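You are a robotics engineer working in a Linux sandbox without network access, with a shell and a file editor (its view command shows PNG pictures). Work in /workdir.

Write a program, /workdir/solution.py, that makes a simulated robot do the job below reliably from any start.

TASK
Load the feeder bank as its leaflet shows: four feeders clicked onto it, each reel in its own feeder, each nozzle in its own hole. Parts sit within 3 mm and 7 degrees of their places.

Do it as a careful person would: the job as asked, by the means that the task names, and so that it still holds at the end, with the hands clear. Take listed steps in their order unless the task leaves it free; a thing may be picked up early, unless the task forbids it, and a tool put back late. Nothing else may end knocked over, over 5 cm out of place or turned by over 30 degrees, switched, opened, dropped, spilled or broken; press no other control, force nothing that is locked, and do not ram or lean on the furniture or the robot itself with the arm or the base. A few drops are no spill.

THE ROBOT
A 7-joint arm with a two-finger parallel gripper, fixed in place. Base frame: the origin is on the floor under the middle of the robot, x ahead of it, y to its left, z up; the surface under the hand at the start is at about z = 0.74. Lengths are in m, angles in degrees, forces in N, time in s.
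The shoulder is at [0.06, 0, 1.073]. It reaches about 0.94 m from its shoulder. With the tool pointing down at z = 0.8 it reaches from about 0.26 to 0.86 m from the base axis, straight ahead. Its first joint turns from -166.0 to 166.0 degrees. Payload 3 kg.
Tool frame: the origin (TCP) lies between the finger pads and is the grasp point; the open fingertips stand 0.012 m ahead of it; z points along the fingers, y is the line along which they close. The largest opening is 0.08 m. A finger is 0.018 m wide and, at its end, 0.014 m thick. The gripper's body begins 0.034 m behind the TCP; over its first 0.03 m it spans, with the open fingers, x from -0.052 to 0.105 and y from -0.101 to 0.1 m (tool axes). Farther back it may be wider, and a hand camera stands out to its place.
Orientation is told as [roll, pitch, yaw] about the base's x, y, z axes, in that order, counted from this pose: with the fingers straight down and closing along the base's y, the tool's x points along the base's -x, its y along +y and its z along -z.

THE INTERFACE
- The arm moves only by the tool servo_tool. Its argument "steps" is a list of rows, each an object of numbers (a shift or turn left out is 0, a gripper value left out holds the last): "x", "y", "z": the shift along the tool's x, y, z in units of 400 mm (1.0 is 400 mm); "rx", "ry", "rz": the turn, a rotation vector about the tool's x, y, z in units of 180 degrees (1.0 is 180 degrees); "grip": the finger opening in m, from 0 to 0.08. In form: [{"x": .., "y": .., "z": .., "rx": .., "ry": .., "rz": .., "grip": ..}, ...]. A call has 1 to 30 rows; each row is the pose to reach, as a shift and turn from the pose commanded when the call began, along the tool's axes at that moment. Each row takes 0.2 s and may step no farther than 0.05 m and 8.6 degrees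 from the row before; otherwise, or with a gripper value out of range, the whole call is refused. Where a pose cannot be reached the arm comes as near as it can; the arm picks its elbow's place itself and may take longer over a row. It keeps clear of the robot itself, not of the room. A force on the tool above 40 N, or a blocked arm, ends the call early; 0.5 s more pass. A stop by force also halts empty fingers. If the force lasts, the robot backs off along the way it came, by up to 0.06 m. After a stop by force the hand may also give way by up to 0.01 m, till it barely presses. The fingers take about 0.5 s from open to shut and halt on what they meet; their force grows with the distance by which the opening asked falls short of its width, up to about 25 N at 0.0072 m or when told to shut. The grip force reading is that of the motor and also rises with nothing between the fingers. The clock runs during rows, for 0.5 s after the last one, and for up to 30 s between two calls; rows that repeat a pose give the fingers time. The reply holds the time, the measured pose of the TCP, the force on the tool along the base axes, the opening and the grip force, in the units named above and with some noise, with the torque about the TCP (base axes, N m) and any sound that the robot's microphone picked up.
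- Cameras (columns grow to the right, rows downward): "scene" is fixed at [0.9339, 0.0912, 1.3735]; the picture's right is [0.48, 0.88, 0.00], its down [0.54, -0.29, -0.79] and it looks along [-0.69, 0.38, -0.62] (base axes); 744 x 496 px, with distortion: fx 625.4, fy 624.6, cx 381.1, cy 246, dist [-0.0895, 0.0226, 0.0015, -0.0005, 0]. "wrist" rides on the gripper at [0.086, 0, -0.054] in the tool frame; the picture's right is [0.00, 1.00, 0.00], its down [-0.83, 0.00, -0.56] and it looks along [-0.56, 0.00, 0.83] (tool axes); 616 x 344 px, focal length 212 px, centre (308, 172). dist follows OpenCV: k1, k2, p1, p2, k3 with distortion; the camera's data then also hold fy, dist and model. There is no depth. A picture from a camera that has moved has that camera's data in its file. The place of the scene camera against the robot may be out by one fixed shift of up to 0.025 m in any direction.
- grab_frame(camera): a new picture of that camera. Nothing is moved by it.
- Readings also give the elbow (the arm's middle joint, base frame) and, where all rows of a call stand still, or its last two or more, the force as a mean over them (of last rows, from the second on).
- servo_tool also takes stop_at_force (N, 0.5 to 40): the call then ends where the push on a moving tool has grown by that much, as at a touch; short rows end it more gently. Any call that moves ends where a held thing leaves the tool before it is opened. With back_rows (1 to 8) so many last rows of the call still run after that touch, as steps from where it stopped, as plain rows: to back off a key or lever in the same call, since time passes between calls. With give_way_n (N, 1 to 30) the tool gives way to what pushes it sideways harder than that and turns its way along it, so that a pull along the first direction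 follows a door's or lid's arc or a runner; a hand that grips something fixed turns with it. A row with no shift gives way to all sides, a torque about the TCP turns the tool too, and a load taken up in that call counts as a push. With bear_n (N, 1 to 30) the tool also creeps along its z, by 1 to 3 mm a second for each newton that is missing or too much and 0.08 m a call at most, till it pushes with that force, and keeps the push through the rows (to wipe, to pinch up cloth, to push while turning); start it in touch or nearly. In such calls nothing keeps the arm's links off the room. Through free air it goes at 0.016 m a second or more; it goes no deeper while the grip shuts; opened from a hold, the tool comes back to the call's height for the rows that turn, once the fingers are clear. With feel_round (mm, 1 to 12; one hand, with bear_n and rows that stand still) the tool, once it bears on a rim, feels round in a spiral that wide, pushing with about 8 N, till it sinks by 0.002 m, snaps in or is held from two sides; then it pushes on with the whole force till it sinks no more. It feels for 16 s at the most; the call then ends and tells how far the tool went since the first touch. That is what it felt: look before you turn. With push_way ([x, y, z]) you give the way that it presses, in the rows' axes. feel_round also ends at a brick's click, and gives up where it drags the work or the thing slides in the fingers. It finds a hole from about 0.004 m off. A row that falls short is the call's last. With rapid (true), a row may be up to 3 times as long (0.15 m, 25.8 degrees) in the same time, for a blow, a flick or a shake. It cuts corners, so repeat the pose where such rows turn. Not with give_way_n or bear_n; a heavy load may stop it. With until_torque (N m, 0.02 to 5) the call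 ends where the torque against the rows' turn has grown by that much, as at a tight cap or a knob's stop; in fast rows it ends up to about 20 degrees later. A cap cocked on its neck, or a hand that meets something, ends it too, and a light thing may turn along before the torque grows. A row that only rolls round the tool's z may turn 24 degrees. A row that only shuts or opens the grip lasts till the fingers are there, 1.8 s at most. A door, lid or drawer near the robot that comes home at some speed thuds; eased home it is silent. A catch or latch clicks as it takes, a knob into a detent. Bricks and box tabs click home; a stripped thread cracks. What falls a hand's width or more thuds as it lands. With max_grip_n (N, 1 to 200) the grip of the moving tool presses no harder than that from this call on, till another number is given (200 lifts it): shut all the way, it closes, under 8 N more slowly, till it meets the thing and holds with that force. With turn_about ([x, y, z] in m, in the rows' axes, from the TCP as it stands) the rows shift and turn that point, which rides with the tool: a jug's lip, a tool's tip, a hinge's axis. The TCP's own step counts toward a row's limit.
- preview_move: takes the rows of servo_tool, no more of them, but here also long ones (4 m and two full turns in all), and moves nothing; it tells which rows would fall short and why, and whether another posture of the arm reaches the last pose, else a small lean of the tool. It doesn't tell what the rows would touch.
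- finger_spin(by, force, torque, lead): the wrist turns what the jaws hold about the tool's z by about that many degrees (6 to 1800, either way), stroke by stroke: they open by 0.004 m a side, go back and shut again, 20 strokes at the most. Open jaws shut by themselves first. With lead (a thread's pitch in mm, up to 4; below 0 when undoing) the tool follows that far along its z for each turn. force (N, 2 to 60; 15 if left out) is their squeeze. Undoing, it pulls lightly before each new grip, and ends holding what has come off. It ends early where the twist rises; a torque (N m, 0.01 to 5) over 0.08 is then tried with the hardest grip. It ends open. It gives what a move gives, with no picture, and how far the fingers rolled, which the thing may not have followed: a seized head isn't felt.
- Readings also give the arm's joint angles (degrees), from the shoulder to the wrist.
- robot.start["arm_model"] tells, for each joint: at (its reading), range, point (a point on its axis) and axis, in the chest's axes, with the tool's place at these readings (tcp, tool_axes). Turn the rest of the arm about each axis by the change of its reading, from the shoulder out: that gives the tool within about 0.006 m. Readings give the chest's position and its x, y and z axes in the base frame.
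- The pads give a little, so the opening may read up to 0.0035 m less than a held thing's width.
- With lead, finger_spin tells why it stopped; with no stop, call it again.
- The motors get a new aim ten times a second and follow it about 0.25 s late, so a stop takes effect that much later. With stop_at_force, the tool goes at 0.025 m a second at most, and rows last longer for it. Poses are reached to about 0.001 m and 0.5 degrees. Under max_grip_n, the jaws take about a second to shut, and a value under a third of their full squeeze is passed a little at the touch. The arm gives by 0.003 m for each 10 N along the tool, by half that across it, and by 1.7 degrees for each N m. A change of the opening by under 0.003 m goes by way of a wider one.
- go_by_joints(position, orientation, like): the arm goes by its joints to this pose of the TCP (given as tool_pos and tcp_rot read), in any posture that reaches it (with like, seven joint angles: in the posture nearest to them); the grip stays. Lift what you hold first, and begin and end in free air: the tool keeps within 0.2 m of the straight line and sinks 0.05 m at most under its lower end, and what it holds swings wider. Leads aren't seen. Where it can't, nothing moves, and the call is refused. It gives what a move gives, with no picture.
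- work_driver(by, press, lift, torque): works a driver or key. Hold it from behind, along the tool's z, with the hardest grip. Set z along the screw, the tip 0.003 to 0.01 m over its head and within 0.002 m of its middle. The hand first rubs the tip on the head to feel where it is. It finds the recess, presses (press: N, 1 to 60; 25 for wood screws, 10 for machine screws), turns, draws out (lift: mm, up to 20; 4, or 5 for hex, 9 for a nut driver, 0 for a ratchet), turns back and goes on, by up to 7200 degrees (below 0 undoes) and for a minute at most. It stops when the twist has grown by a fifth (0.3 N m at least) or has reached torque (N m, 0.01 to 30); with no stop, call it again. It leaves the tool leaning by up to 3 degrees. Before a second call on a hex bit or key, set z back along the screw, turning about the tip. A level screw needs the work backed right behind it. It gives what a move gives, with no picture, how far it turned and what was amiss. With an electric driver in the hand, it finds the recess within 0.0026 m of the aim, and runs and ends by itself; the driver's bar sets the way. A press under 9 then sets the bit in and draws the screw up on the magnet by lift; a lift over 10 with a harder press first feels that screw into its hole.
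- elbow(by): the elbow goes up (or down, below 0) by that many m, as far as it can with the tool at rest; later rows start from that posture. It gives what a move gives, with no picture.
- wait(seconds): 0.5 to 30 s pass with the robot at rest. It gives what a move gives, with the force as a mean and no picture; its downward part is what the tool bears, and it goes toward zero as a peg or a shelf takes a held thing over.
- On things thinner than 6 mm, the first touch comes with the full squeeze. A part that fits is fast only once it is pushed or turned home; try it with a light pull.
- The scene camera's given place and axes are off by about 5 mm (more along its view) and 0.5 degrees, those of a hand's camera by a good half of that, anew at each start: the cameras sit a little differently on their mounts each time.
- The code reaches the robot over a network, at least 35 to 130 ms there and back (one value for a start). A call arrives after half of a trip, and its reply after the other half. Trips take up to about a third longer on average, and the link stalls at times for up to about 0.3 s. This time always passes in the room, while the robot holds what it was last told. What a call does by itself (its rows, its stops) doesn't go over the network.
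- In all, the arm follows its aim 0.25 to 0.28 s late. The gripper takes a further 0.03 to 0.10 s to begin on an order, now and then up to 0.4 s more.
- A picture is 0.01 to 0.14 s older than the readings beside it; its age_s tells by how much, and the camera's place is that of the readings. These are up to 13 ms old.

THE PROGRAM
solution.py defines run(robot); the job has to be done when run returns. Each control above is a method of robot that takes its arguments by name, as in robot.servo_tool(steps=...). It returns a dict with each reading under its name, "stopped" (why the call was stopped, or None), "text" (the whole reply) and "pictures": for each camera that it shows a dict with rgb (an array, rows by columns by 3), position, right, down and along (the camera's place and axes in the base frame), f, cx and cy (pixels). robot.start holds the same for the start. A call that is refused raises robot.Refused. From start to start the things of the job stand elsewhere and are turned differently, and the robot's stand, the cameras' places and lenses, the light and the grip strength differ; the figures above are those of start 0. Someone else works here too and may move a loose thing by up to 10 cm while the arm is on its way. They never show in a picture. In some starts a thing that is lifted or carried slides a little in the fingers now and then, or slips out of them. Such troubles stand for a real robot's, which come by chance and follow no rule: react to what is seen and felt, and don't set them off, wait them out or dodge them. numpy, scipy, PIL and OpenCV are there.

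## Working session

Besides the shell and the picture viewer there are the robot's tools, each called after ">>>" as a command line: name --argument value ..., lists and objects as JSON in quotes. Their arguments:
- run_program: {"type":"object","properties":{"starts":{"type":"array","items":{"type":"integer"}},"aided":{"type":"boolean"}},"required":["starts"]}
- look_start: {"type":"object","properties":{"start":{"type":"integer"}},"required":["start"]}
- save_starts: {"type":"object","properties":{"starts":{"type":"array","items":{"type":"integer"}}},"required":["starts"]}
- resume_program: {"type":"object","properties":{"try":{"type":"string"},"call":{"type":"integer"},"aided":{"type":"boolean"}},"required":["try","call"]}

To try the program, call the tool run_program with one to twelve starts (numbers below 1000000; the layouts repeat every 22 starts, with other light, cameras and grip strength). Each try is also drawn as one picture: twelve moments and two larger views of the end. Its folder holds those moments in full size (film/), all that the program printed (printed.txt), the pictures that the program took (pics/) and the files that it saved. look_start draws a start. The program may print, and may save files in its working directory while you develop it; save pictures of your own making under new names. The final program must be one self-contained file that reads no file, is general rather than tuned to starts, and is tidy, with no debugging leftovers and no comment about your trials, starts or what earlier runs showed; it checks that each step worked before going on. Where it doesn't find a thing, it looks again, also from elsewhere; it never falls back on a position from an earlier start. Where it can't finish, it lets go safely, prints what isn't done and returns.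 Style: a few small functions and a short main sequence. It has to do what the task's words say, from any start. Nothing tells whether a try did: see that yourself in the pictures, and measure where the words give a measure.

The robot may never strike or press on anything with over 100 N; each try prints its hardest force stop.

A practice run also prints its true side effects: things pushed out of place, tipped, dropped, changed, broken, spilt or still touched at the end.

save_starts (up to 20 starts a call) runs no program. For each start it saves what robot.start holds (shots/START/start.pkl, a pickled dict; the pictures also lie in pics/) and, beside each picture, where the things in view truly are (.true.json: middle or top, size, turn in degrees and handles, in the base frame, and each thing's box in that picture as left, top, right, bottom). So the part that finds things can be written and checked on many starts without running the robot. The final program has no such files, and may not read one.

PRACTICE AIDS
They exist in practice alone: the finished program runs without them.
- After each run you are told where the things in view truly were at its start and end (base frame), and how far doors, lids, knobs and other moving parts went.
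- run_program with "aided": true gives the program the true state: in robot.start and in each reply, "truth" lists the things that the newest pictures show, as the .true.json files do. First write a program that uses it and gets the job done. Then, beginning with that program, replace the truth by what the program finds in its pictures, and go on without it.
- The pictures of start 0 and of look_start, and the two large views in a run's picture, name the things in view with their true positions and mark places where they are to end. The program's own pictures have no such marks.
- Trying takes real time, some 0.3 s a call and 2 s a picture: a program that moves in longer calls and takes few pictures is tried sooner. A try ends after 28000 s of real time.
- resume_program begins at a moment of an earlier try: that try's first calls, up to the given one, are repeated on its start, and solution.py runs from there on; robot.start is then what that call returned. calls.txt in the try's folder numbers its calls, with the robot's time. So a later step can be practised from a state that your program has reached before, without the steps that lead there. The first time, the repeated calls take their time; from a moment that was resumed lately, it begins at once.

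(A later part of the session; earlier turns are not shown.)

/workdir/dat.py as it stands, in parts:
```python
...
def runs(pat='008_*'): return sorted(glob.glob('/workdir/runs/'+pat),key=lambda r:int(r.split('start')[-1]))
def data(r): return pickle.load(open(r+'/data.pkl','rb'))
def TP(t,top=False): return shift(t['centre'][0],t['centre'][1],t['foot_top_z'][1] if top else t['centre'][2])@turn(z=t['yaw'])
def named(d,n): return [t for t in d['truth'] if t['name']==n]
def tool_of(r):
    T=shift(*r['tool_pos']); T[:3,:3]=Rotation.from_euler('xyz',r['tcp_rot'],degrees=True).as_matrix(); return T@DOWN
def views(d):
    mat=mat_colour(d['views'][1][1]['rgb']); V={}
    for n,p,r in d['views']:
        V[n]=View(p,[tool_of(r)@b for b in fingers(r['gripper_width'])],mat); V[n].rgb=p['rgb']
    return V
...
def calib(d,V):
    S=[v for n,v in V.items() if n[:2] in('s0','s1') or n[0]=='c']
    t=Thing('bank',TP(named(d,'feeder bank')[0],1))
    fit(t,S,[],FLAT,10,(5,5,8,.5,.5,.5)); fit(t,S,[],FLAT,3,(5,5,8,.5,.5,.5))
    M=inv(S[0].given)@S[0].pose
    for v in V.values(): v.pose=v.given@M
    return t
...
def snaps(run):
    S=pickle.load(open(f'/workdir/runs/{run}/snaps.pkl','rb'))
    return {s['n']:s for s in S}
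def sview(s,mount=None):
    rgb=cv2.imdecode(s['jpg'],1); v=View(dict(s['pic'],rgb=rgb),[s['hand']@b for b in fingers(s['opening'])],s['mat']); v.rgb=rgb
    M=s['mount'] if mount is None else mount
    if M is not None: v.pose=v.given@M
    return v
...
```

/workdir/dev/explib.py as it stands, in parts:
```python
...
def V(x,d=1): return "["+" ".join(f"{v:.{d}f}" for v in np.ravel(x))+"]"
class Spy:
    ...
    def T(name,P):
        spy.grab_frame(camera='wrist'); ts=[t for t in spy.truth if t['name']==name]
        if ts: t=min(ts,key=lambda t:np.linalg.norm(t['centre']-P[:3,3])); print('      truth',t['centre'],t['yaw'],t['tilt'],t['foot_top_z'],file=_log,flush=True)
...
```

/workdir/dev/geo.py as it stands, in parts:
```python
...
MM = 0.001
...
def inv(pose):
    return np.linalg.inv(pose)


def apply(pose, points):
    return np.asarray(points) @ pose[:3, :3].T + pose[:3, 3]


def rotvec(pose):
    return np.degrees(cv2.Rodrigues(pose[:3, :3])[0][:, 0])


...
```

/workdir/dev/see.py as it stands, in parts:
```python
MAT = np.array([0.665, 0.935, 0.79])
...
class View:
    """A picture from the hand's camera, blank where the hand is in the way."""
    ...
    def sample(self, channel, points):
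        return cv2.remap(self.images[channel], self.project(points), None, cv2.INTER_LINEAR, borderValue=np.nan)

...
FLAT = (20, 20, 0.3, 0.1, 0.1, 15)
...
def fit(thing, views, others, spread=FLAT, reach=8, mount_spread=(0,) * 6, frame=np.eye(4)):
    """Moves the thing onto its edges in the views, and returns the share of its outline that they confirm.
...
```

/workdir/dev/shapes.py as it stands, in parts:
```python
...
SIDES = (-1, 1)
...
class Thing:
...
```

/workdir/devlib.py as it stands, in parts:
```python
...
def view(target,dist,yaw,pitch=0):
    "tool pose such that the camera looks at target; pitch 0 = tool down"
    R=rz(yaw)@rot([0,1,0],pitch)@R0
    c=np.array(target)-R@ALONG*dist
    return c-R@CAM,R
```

View /workdir/v/a.png

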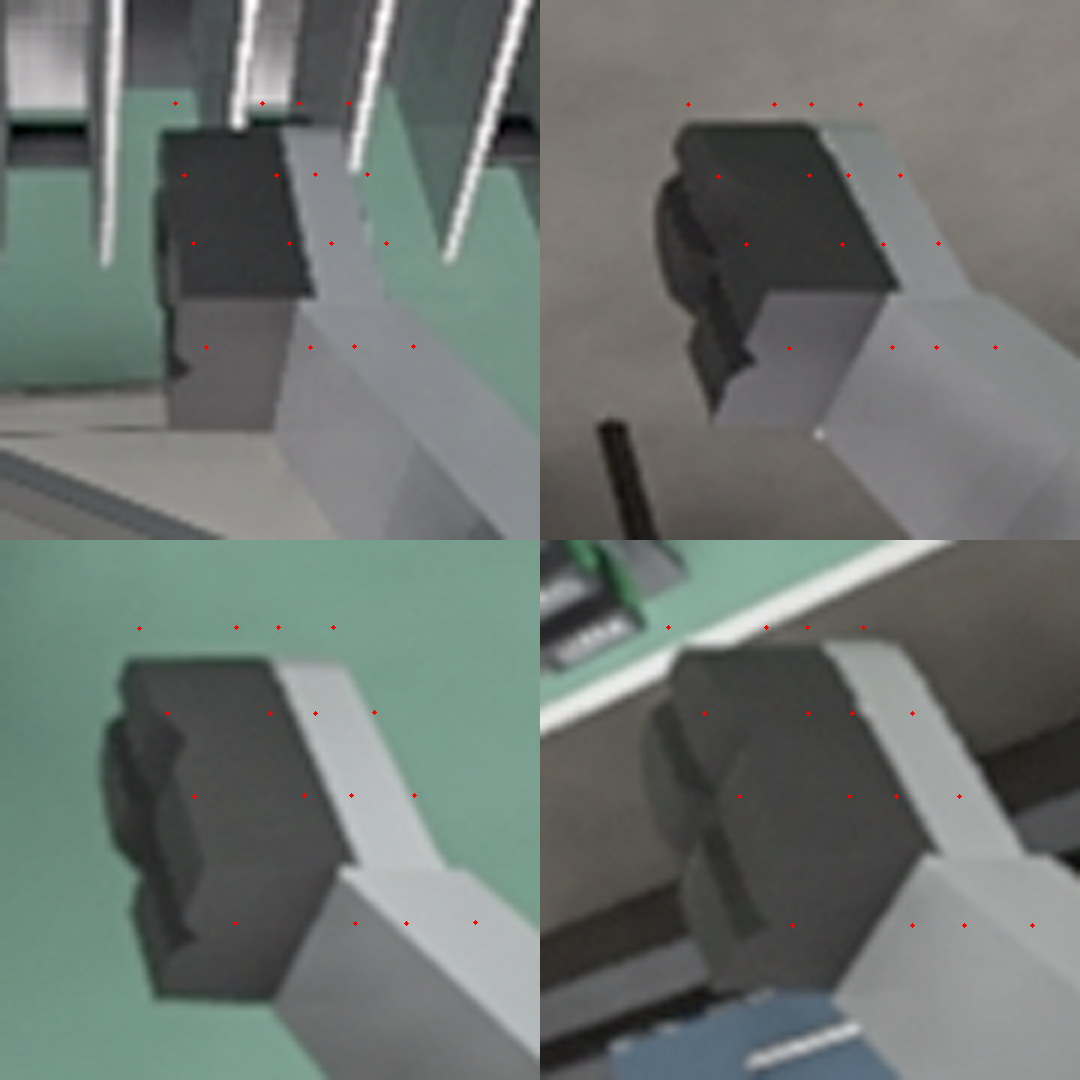

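```bash
cd /workdir; cat > t15.py <<'EOF'
from dat import *
def side_error(view,hand,opening):
    across=np.linspace(-4,4,41)*MM; out=[]
    for side in SIDES:
        points=[[(0.009,side*(opening/2+0.009+y),z) for y in across] for z in np.linspace(0,0.007,8)]
        rise=np.gradient(view.sample("light",apply(hand,points)).mean(0))
        weight=np.maximum(rise-rise.max()/2,0); out.append(weight@across/weight.sum()*1000)
    return (out[1]-out[0])/2,np.mean(out)
for run in ('014_start3','014_start21'):
    S=snaps(run); M=[s['mount'] for s in S.values() if s['mount'] is not None][0]; R=[]
    for n,s in list(S.items())[:40]:
        v=View(dict(s['pic'],rgb=cv2.imdecode(s['jpg'],1)),[],s['mat'] if s['mat'] is not None else MAT*150); v.pose=v.given@M
        R.append((s['opening']*1000,*side_error(v,s['hand'],s['opening'])))
    R=np.array(R); print(run,v.focal); print(R.T.round(2))
for r in runs():
    d=data(r); V=views(d); calib(d,V); out=[]
    for n,p,q in d['views'][:6]:
        v=View(p,[],MAT*150); v.pose=V[n].pose; out.append(side_error(v,tool_of(q),q['gripper_width']))
    print(r[-7:],np.array(out).T.round(2).tolist())
EOF
OMP_NUM_THREADS=1 python3 t15.py
```

```text
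014_start3 212.2
[[79.8  79.8  79.8  79.8  79.8  79.8  79.8  79.8  79.8  79.8  79.8  79.8  79.8  79.8  79.8  79.8  79.8  79.8  79.8  79.8  79.8  79.8  20.5  18.3  31.8  20.1  80.   80.   80.   80.   80.   80.
  22.1  17.9  22.1  79.9  79.9  79.9  79.9  79.9 ]
 [-0.22  0.35 -0.59 -0.89  0.24 -0.48 -0.15  0.05 -0.91  0.32 -1.02 -1.13 -1.02  0.67  0.48  0.17  0.6   0.01 -0.05 -0.64 -0.75 -0.76 -1.12 -0.87 -0.57 -0.67  0.61 -0.06 -0.48 -0.05 -0.17 -0.45
  -0.73 -1.04 -0.63 -0.08 -0.58 -1.08  0.18 -0.53]
 [-0.16 -0.15 -0.57 -0.26  0.65  0.9   0.68  0.59  0.18 -0.11 -0.08  0.24  0.2   0.04  0.56  0.47  0.1  -0.21 -0.43  0.51  0.55  0.39  0.04 -0.15 -0.05 -0.05 -0.12 -0.42 -0.36  0.54  0.56  0.64
  -0.03  0.03 -0.13 -0.24 -0.36 -0.26  0.55  0.53]]
014_start21 212.2
[[79.9  79.9  79.9  79.9  79.9  79.9  79.9  79.9  79.9  79.9  59.1  45.8  58.7  31.8  17.7  17.7  79.9  79.9  79.9  79.9  79.9  79.9  79.9  79.9  79.9  79.9  79.9  79.9  79.9  79.9  79.9  79.9
  79.9  79.9  21.4  17.8  31.9  19.7  17.7  22.  ]
 [ 0.45  0.18  0.18  0.2   0.27  0.74  0.59  0.18  1.23 -0.86 -0.51  0.75  0.92  1.33  0.79  1.09 -0.31 -0.06  0.54  0.49  1.21  0.93  0.56  0.9   1.21 -0.32 -0.39 -0.1  -0.56 -0.32 -0.41  1.06
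   1.03  1.24  0.77  0.91  1.04  0.9   0.76  0.73]
 [ 0.79  0.85  0.54  0.59 -0.39 -0.36 -0.38 -0.42  0.05 -0.24  0.03  0.64  0.73 -0.26  0.31  0.01  0.57  0.68  0.81 -0.36 -0.33 -0.35  0.62  0.49  0.28 -0.14 -0.01 -0.62 -0.13  0.42  0.31 -0.23
  -0.14  0.44  0.35  0.3   0.32  0.37  0.34  0.19]]
start22 [[0.38, -0.14, -0.11, -0.92, -1.47, -1.33], [0.67, 0.23, 0.19, 0.1, 0.12, -0.18]]
start23 [[-0.5, -1.12, -0.73, 0.48, 0.33, 0.08], [0.03, 0.04, 0.19, 0.41, 0.57, 0.76]]
start24 [[-0.52, -0.53, -0.22, -0.15, -0.47, 0.16], [0.74, 0.76, 0.9, 0.03, -0.15, 0.05]]
start27 [[-0.31, 0.2, 0.63, 0.32, 0.73, -0.04], [0.02, 0.02, -0.1, -0.77, -0.68, -0.78]]
start29 [[0.3, 0.04, 0.31, -1.06, -0.68, -1.29], [0.78, 0.32, 0.21, 0.1, -0.31, -0.25]]
start30 [[-0.74, -0.52, -0.1, -0.01, 0.48, 0.39], [0.37, 0.29, 0.49, -0.33, -0.21, -0.29]]
start31 [[0.39, -0.04, -0.37, 0.27, -0.13, -0.13], [0.37, 0.24, 0.28, 1.23, 1.15, 1.41]]
start33 [[-0.84, -0.77, -0.82, 0.49, 0.83, 0.66], [-0.25, 0.01, 0.25, -0.62, -0.21, -0.18]]
start38 [[0.48, -0.14, -0.48, -0.12, -0.26, -0.35], [-0.46, -0.6, -0.64, 0.1, 0.24, 0.08]]
start40 [[-0.17, -0.4, -0.2, -0.13, -0.12, 0.35], [0.14, 0.26, 0.05, -0.44, -1.31, -0.54]]
start42 [[0.7, 0.25, 0.22, -0.53, -0.7, -0.42], [-0.15, -0.17, -0.45, 0.33, 0.21, 0.05]]
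start43 [[-0.15, -0.8, -1.03, -0.12, 1.07, 0.65], [-0.36, -0.1, -0.1, 0.17, 0.4, 0.63]]
```

```bash
cd /workdir; cat > t16.py <<'EOF'
from dat import *
S=snaps('014_start3')
s0=list(S.values())[0]; print(s0['pic'])
G0=None
for n,s in list(S.items())[:30]:
    v=sview(s); G=inv(s['hand'])@v.given
    if G0 is None: G0=G
    print(n,(G[:3,3]*1000).round(2),rotvec(inv(G0)@G).round(3),s['pic'].get('age_s'),np.abs(v.given[:3,:3].T@v.given[:3,:3]-np.eye(3)).max().round(5))
EOF
OMP_NUM_THREADS=1 python3 t16.py
```

```text
{'position': array([ 0.48, -0.1 ,  1.12]), 'right': array([0.2 , 0.98, 0.  ]), 'down': array([ 0.81, -0.16,  0.56]), 'along': array([ 0.55, -0.11, -0.83]), 'f': 212.2, 'cx': 308.0, 'cy': 172.0, 'age_s': 0.037}
6 [ 85.75   0.03 -53.65] [0. 0. 0.] 0.037 0.00016
8 [ 85.62   0.72 -53.65] [ 0.12 -0.08 -0.04] 0.031 0.00011
10 [ 84.99  -0.53 -54.15] [0.08 0.11 0.  ] 0.03 9e-05
12 [ 85.51  -0.65 -54.  ] [ 0.05  0.01 -0.  ] 0.045 0.00011
18 [ 86.93   0.57 -53.3 ] [ 0.13 -0.04  0.03] 0.017 9e-05
20 [ 87.3   -0.3  -53.61] [ 0.12 -0.01 -0.08] 0.044 0.00013
22 [ 87.    -0.22 -53.65] [ 0.04  0.1  -0.1 ] 0.039 0.00013
24 [ 86.89   0.28 -53.65] [ 0.08 -0.03 -0.04] 0.026 9e-05
30 [ 86.31  -0.71 -53.75] [0.01 0.02 0.04] 0.035 0.00011
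36 [ 85.86   0.39 -53.56] [-0.03  0.09  0.01] 0.038 0.00016
45 [ 85.87  -0.67 -53.55] [ 0.01 -0.07 -0.02] 0.044 0.00013
47 [ 86.45  -0.96 -53.45] [-0.03 -0.01 -0.05] 0.025 0.00013
49 [ 86.23  -0.76 -53.55] [ 0.08 -0.04 -0.04] 0.038 0.00014
54 [ 86.     0.76 -53.75] [ 0.07  0.06 -0.02] 0.035 0.00014
56 [ 86.84   0.48 -54.  ] [ 0.08  0.11 -0.01] 0.03 0.00013
58 [ 86.68   0.41 -53.55] [0.07 0.01 0.02] 0.043 0.00011
61 [ 86.13   0.86 -53.7 ] [ 0.04 -0.01  0.02] 0.045 8e-05
63 [ 85.57   0.06 -53.85] [0.11 0.11 0.02] 0.043 9e-05
65 [ 85.27   0.15 -53.6 ] [0.06 0.05 0.08] 0.035 7e-05
71 [ 86.71  -0.32 -54.3 ] [ 0.11 -0.06 -0.01] 0.02 0.0001
73 [ 86.69  -0.27 -54.11] [ 0.2  -0.1   0.08] 0.019 0.00016
75 [ 86.44  -0.44 -53.6 ] [ 0.14 -0.05  0.  ] 0.034 0.00015
79 [ 85.87  -0.85 -53.75] [ 0.29 -0.03  0.04] 0.016 8e-05
100 [ 86.05  -0.6  -53.25] [-0.03 -0.06 -0.05] 0.031 0.00015
119 [ 85.58  -0.49 -53.6 ] [ 0.04  0.04 -0.05] 0.036 8e-05
122 [ 85.88  -0.58 -53.95] [ 0.07  0.06 -0.03] 0.018 0.00012
148 [ 85.97   0.88 -53.35] [-0.05  0.02  0.06] 0.042 8e-05
150 [ 85.45   0.18 -53.5 ] [0.02 0.04 0.05] 0.046 8e-05
152 [ 85.57  -0.2  -53.85] [ 0.01 -0.04 -0.05] 0.033 0.00017
158 [ 86.89   0.24 -53.35] [ 0.15 -0.    0.07] 0.026 7e-05
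```

```bash
cd /workdir; cat > t16.py <<'EOF'
from dat import *
for run in ('014_start3','014_start21'):
    S=snaps(run); A=[];B=[];P=[]
    for n,s in S.items():
        v=sview(s); R=s['hand'][:3,:3]; A.append(np.c_[R,np.eye(3)]); B.append(v.given[:3,3]-s['hand'][:3,3]); P.append(s['hand'][:3,3])
    A=np.array(A);B=np.array(B); x=np.linalg.lstsq(A.reshape(-1,6),B.ravel(),rcond=None)[0]; r=(B-A@x)*1000
    print(run,x*1000,'res',r.std(0),np.abs(r).max(0)); 
    for k in range(22,50): print(list(S)[k],P[k].round(3),r[k].round(2))
d=data(runs()[0]); print(d['views'][0][2].keys()); 
EOF
OMP_NUM_THREADS=1 python3 t16.py; cat runs/014_start3/pics/079_wrist.json; grep -n grab_frame dev/collect.py
```

```text
014_start3 [ 86.23  -0.03 -53.93   0.71  -0.12  -0.32] res [0.2  0.28 0.24] [0.85 0.94 0.86]
79 [0.47 0.09 0.85] [ 0.09 -0.28  0.14]
100 [0.62 0.04 0.85] [-0.17 -0.15 -0.36]
119 [0.62 0.05 0.86] [ 0.07  0.27 -0.01]
122 [0.42 0.09 0.85] [-0.09 -0.07  0.34]
148 [ 0.48 -0.2   1.07] [-0.12  0.87 -0.26]
150 [0.52 0.02 1.07] [ 0.06  0.37 -0.11]
152 [0.46 0.24 1.07] [-0.04  0.28  0.24]
158 [0.69 0.26 1.07] [ 0.01  0.09 -0.26]
160 [0.74 0.03 1.07] [ 0.03  0.21 -0.31]
162 [ 0.71 -0.2   1.07] [ 0.14  0.16 -0.16]
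168 [0.37 0.14 0.85] [ 0.05 -0.    0.04]
198 [ 0.62 -0.01  0.85] [-0.04 -0.26 -0.31]
217 [ 0.62 -0.01  0.86] [-0.01  0.17  0.19]
225 [ 0.48 -0.2   1.07] [-0.1   0.17  0.19]
227 [0.52 0.02 1.07] [-0.04 -0.11 -0.06]
229 [0.46 0.24 1.07] [ 0.18 -0.3  -0.21]
235 [0.69 0.26 1.07] [ 0.03 -0.07  0.49]
237 [0.74 0.03 1.07] [-0.07  0.5  -0.11]
239 [ 0.71 -0.2   1.07] [-0.26 -0.04 -0.06]
244 [ 0.62 -0.01  0.86] [-0.38 -0.01  0.04]
259 [ 0.62 -0.01  0.85] [-0.32  0.26 -0.21]
278 [ 0.62 -0.01  0.86] [ 0.26 -0.09  0.59]
281 [0.45 0.12 0.85] [ 0.19 -0.02  0.34]
296 [0.59 0.07 0.85] [0.1  0.1  0.04]
313 [0.45 0.12 0.84] [-0.07 -0.09 -0.16]
342 [ 0.48 -0.2   1.07] [-0.    0.08 -0.06]
344 [0.52 0.02 1.07] [-0.05 -0.18  0.29]
346 [0.46 0.24 1.07] [ 0.15  0.18 -0.01]
014_start21 [ 86.23  -0.03 -54.24  -0.45  -0.7   -0.74] res [0.23 0.21 0.22] [0.84 0.61 0.75]
178 [0.49 0.18 1.07] [0.33 0.   0.16]
180 [0.37 0.37 1.07] [ 0.18 -0.02 -0.09]
182 [0.17 0.49 1.07] [-0.08 -0.19 -0.09]
187 [0.33 0.66 1.07] [ 0.04 -0.11 -0.29]
189 [0.52 0.53 1.07] [-0.37  0.2  -0.15]
191 [0.66 0.34 1.07] [-0.01 -0.46  0.01]
194 [0.49 0.18 1.07] [-0.04 -0.19  0.01]
196 [0.37 0.37 1.07] [-0.32  0.25 -0.15]
198 [0.17 0.49 1.07] [ 0.18 -0.12  0.01]
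204 [0.33 0.66 1.07] [-0.22 -0.1   0.66]
206 [0.52 0.53 1.07] [-0.26  0.11 -0.05]
208 [0.66 0.34 1.07] [ 0.23 -0.26 -0.1 ]
212 [0.36 0.49 0.85] [ 0.1   0.1  -0.09]
239 [0.46 0.49 0.85] [-0.13  0.01  0.01]
258 [0.46 0.49 0.86] [-0.18  0.02  0.31]
261 [0.29 0.43 0.85] [-0.02  0.19  0.01]
276 [0.49 0.45 0.85] [0.1  0.02 0.15]
295 [0.49 0.43 0.86] [ 0.    0.27 -0.02]
298 [0.32 0.48 0.85] [-0.05 -0.01 -0.14]
313 [0.42 0.49 0.85] [-0.08  0.32  0.01]
332 [0.42 0.49 0.86] [0.03 0.21 0.26]
340 [0.49 0.18 1.07] [ 0.03 -0.03  0.16]
342 [0.37 0.37 1.07] [-0.24  0.07  0.  ]
344 [0.17 0.49 1.07] [-0.21 -0.14 -0.1 ]
350 [0.33 0.66 1.07] [ 0.25 -0.36 -0.49]
352 [0.52 0.53 1.07] [-0.33  0.28  0.26]
354 [0.66 0.34 1.07] [-0.07 -0.11 -0.1 ]
358 [0.49 0.18 1.07] [ 0.03 -0.18 -0.14]
dict_keys(['stopped', 'text', 't', 'tool_pos', 'tcp_rot', 'force', 'wrist_torque', 'gripper_width', 'gripper_force', 'joint angles', 'elbow', 'chest position', 'chest axes'])
36:        g=robot.grab_frame(camera='wrist'); out['views'].append((name,g['pictures']['wrist'],{k:v for k,v in r.items() if k not in('truth','pictures')})); add(g['truth'])cat: runs/014_start3/pics/079_wrist.json: No such file or directory
```

```bash
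cd /workdir; cat > t17.py <<'EOF'
from dat import *
def side_error(view,hand,opening):
    across=np.linspace(-4,4,41)*MM; out=[]
    for side in SIDES:
        points=[[(0.009,side*(opening/2+0.009+y),z) for y in across] for z in np.linspace(0,0.007,8)]
        rise=np.gradient(view.sample("light",apply(hand,points)).mean(0))
        weight=np.maximum(rise-rise.max()/2,0); out.append(weight@across/weight.sum()*1000)
    return (out[1]-out[0])/2
res={m:[] for m in range(3)}
for r in runs():
    d=data(r); line=r[-7:]
    for mode in range(3):
        V=views(d); H={n:tool_of(q) for n,p,q in d['views']}; n0=d['views'][0][0]; G0=inv(H[n0])@V[n0].given
        for n,v in V.items():
            if mode==1: g=v.given.copy(); g[:3,3]=H[n][:3,3]+g[:3,:3]@G0[:3,:3].T@G0[:3,3]; v.given=v.pose=g
            if mode==2: v.given=v.pose=H[n]@G0
        bank=calib(d,V); T=TP(named(d,'feeder bank')[0],1); E=[]; se=[]
        for n,p,q in d['views']:
            if n[:2] in('s0','s1') or n[0]=='c':
                t=Thing('bank',bank.pose); 
                if fit(t,[V[n]],[],FLAT,3)>.5: E.append((t.pose-bank.pose)[:2,3]*1000)
                v=View(p,[],MAT*150); v.pose=V[n].pose; se.append(side_error(v,H[n],q['gripper_width']))
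        e=(bank.pose-T)[:3,3]*1000; res[mode].append([*e,np.std(E),np.mean(se),np.std(se)]); line+=f' | {e.round(1)} sc{np.std(E):.2f} side{np.mean(se):5.2f}±{np.std(se):.2f}'
    print(line,(G0[:3,3]*1000).round(1),V[n0].focal)
for m in res: print(m,np.sqrt((np.array(res[m])**2).mean(0)))
EOF
OMP_NUM_THREADS=1 python3 t17.py
```

```text
start22 | [-0.3  0.4 -0.4] sc0.40 side-0.56±0.64 | [ 0.4  0.2 -0.4] sc0.46 side-0.12±0.02 | [-0.2  0.4 -0.2] sc0.40 side 0.03±0.01 [ 87.2   0.8 -53.2] 212.2
start23 | [ 0.6 -0.1 -0.4] sc0.37 side-0.20±0.58 | [ 0.1  0.4 -0.1] sc0.34 side-0.19±0.01 | [ 0.3  0.3 -0.2] sc0.27 side 0.01±0.01 [ 85.8  -0.1 -53.5] 212.2
start24 | [-0.  -0.1 -0.3] sc0.62 side-0.15±0.32 | [ 0.1  0.4 -0.2] sc0.66 side 0.00±0.02 | [-0.1  0.4 -0.2] sc0.46 side-0.20±0.01 [ 86.7  -0.2 -53.4] 212.2
start27 | [-0.3 -0.5 -0. ] sc0.70 side 0.30±0.35 | [ 0.1 -0.  -0. ] sc0.58 side 0.59±0.02 | [-0.1  0.1 -0. ] sc0.61 side 0.17±0.02 [ 86.9  -0.6 -53.4] 212.2
start29 | [-0.7 -0.7 -0.7] sc0.43 side-0.34±0.72 | [ 0.3 -0.8 -0.3] sc0.37 side 0.20±0.03 | [ 0.5 -0.5 -0.2] sc0.38 side-0.15±0.01 [ 87.1   0.9 -53.2] 212.2
start30 | [-1.1 -0.6 -0.6] sc0.28 side-0.03±0.44 | [-0.5 -0.3 -0.2] sc0.29 side-0.07±0.02 | [-0.1 -0.3 -0.1] sc0.36 side 0.23±0.02 [ 86.6  -0.6 -53.6] 212.2
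start31 | [ 0.9 -0.4  0. ] sc0.29 side 0.03±0.25 | [ 0.1 -0.4  0. ] sc0.42 side 0.17±0.03 | [-0.6 -0.6  0. ] sc0.25 side 0.01±0.01 [ 85.6   0.4 -53.4] 212.2
start33 | [ 0.6 -1.1  0. ] sc0.27 side 0.04±0.74 | [ 0.3 -0.4  0. ] sc0.27 side-0.02±0.02 | [ 0.1 -0.2  0. ] sc0.37 side-0.30±0.01 [ 86.   -0.6 -53.4] 212.2
start38 | [ 0.7  1.  -0.2] sc0.41 side-0.25±0.37 | [ 0.2  0.4 -0.1] sc0.47 side-0.15±0.02 | [ 0.6  0.3 -0.1] sc0.50 side-0.14±0.02 [ 85.6   0.6 -53.6] 212.2
start40 | [ 0.3 -0.  -0.2] sc0.75 side-0.04±0.25 | [ 0.4  0.5 -0.1] sc0.78 side-0.24±0.02 | [ 0.   0.5 -0. ] sc0.74 side-0.43±0.01 [ 86.9  -0.1 -53.7] 212.2
start42 | [-1.1  0.3 -0.6] sc0.30 side-0.06±0.50 | [-0.7 -0.2 -0.1] sc0.36 side 0.17±0.02 | [-0.3 -0.1  0.1] sc0.32 side-0.11±0.01 [ 85.8   0.7 -53.4] 212.2
start43 | [ 1.6 -1.   0. ] sc0.36 side 0.08±0.77 | [ 0.9 -0.8  0. ] sc0.41 side 0.51±0.02 | [ 0.2 -0.7  0. ] sc0.40 side-0.41±0.01 [ 85.7  -0.1 -53.1] 212.2
0 [0.8  0.64 0.38 0.46 0.23 0.53]
1 [0.41 0.47 0.17 0.47 0.26 0.02]
2 [0.31 0.4  0.14 0.44 0.23 0.01]
```

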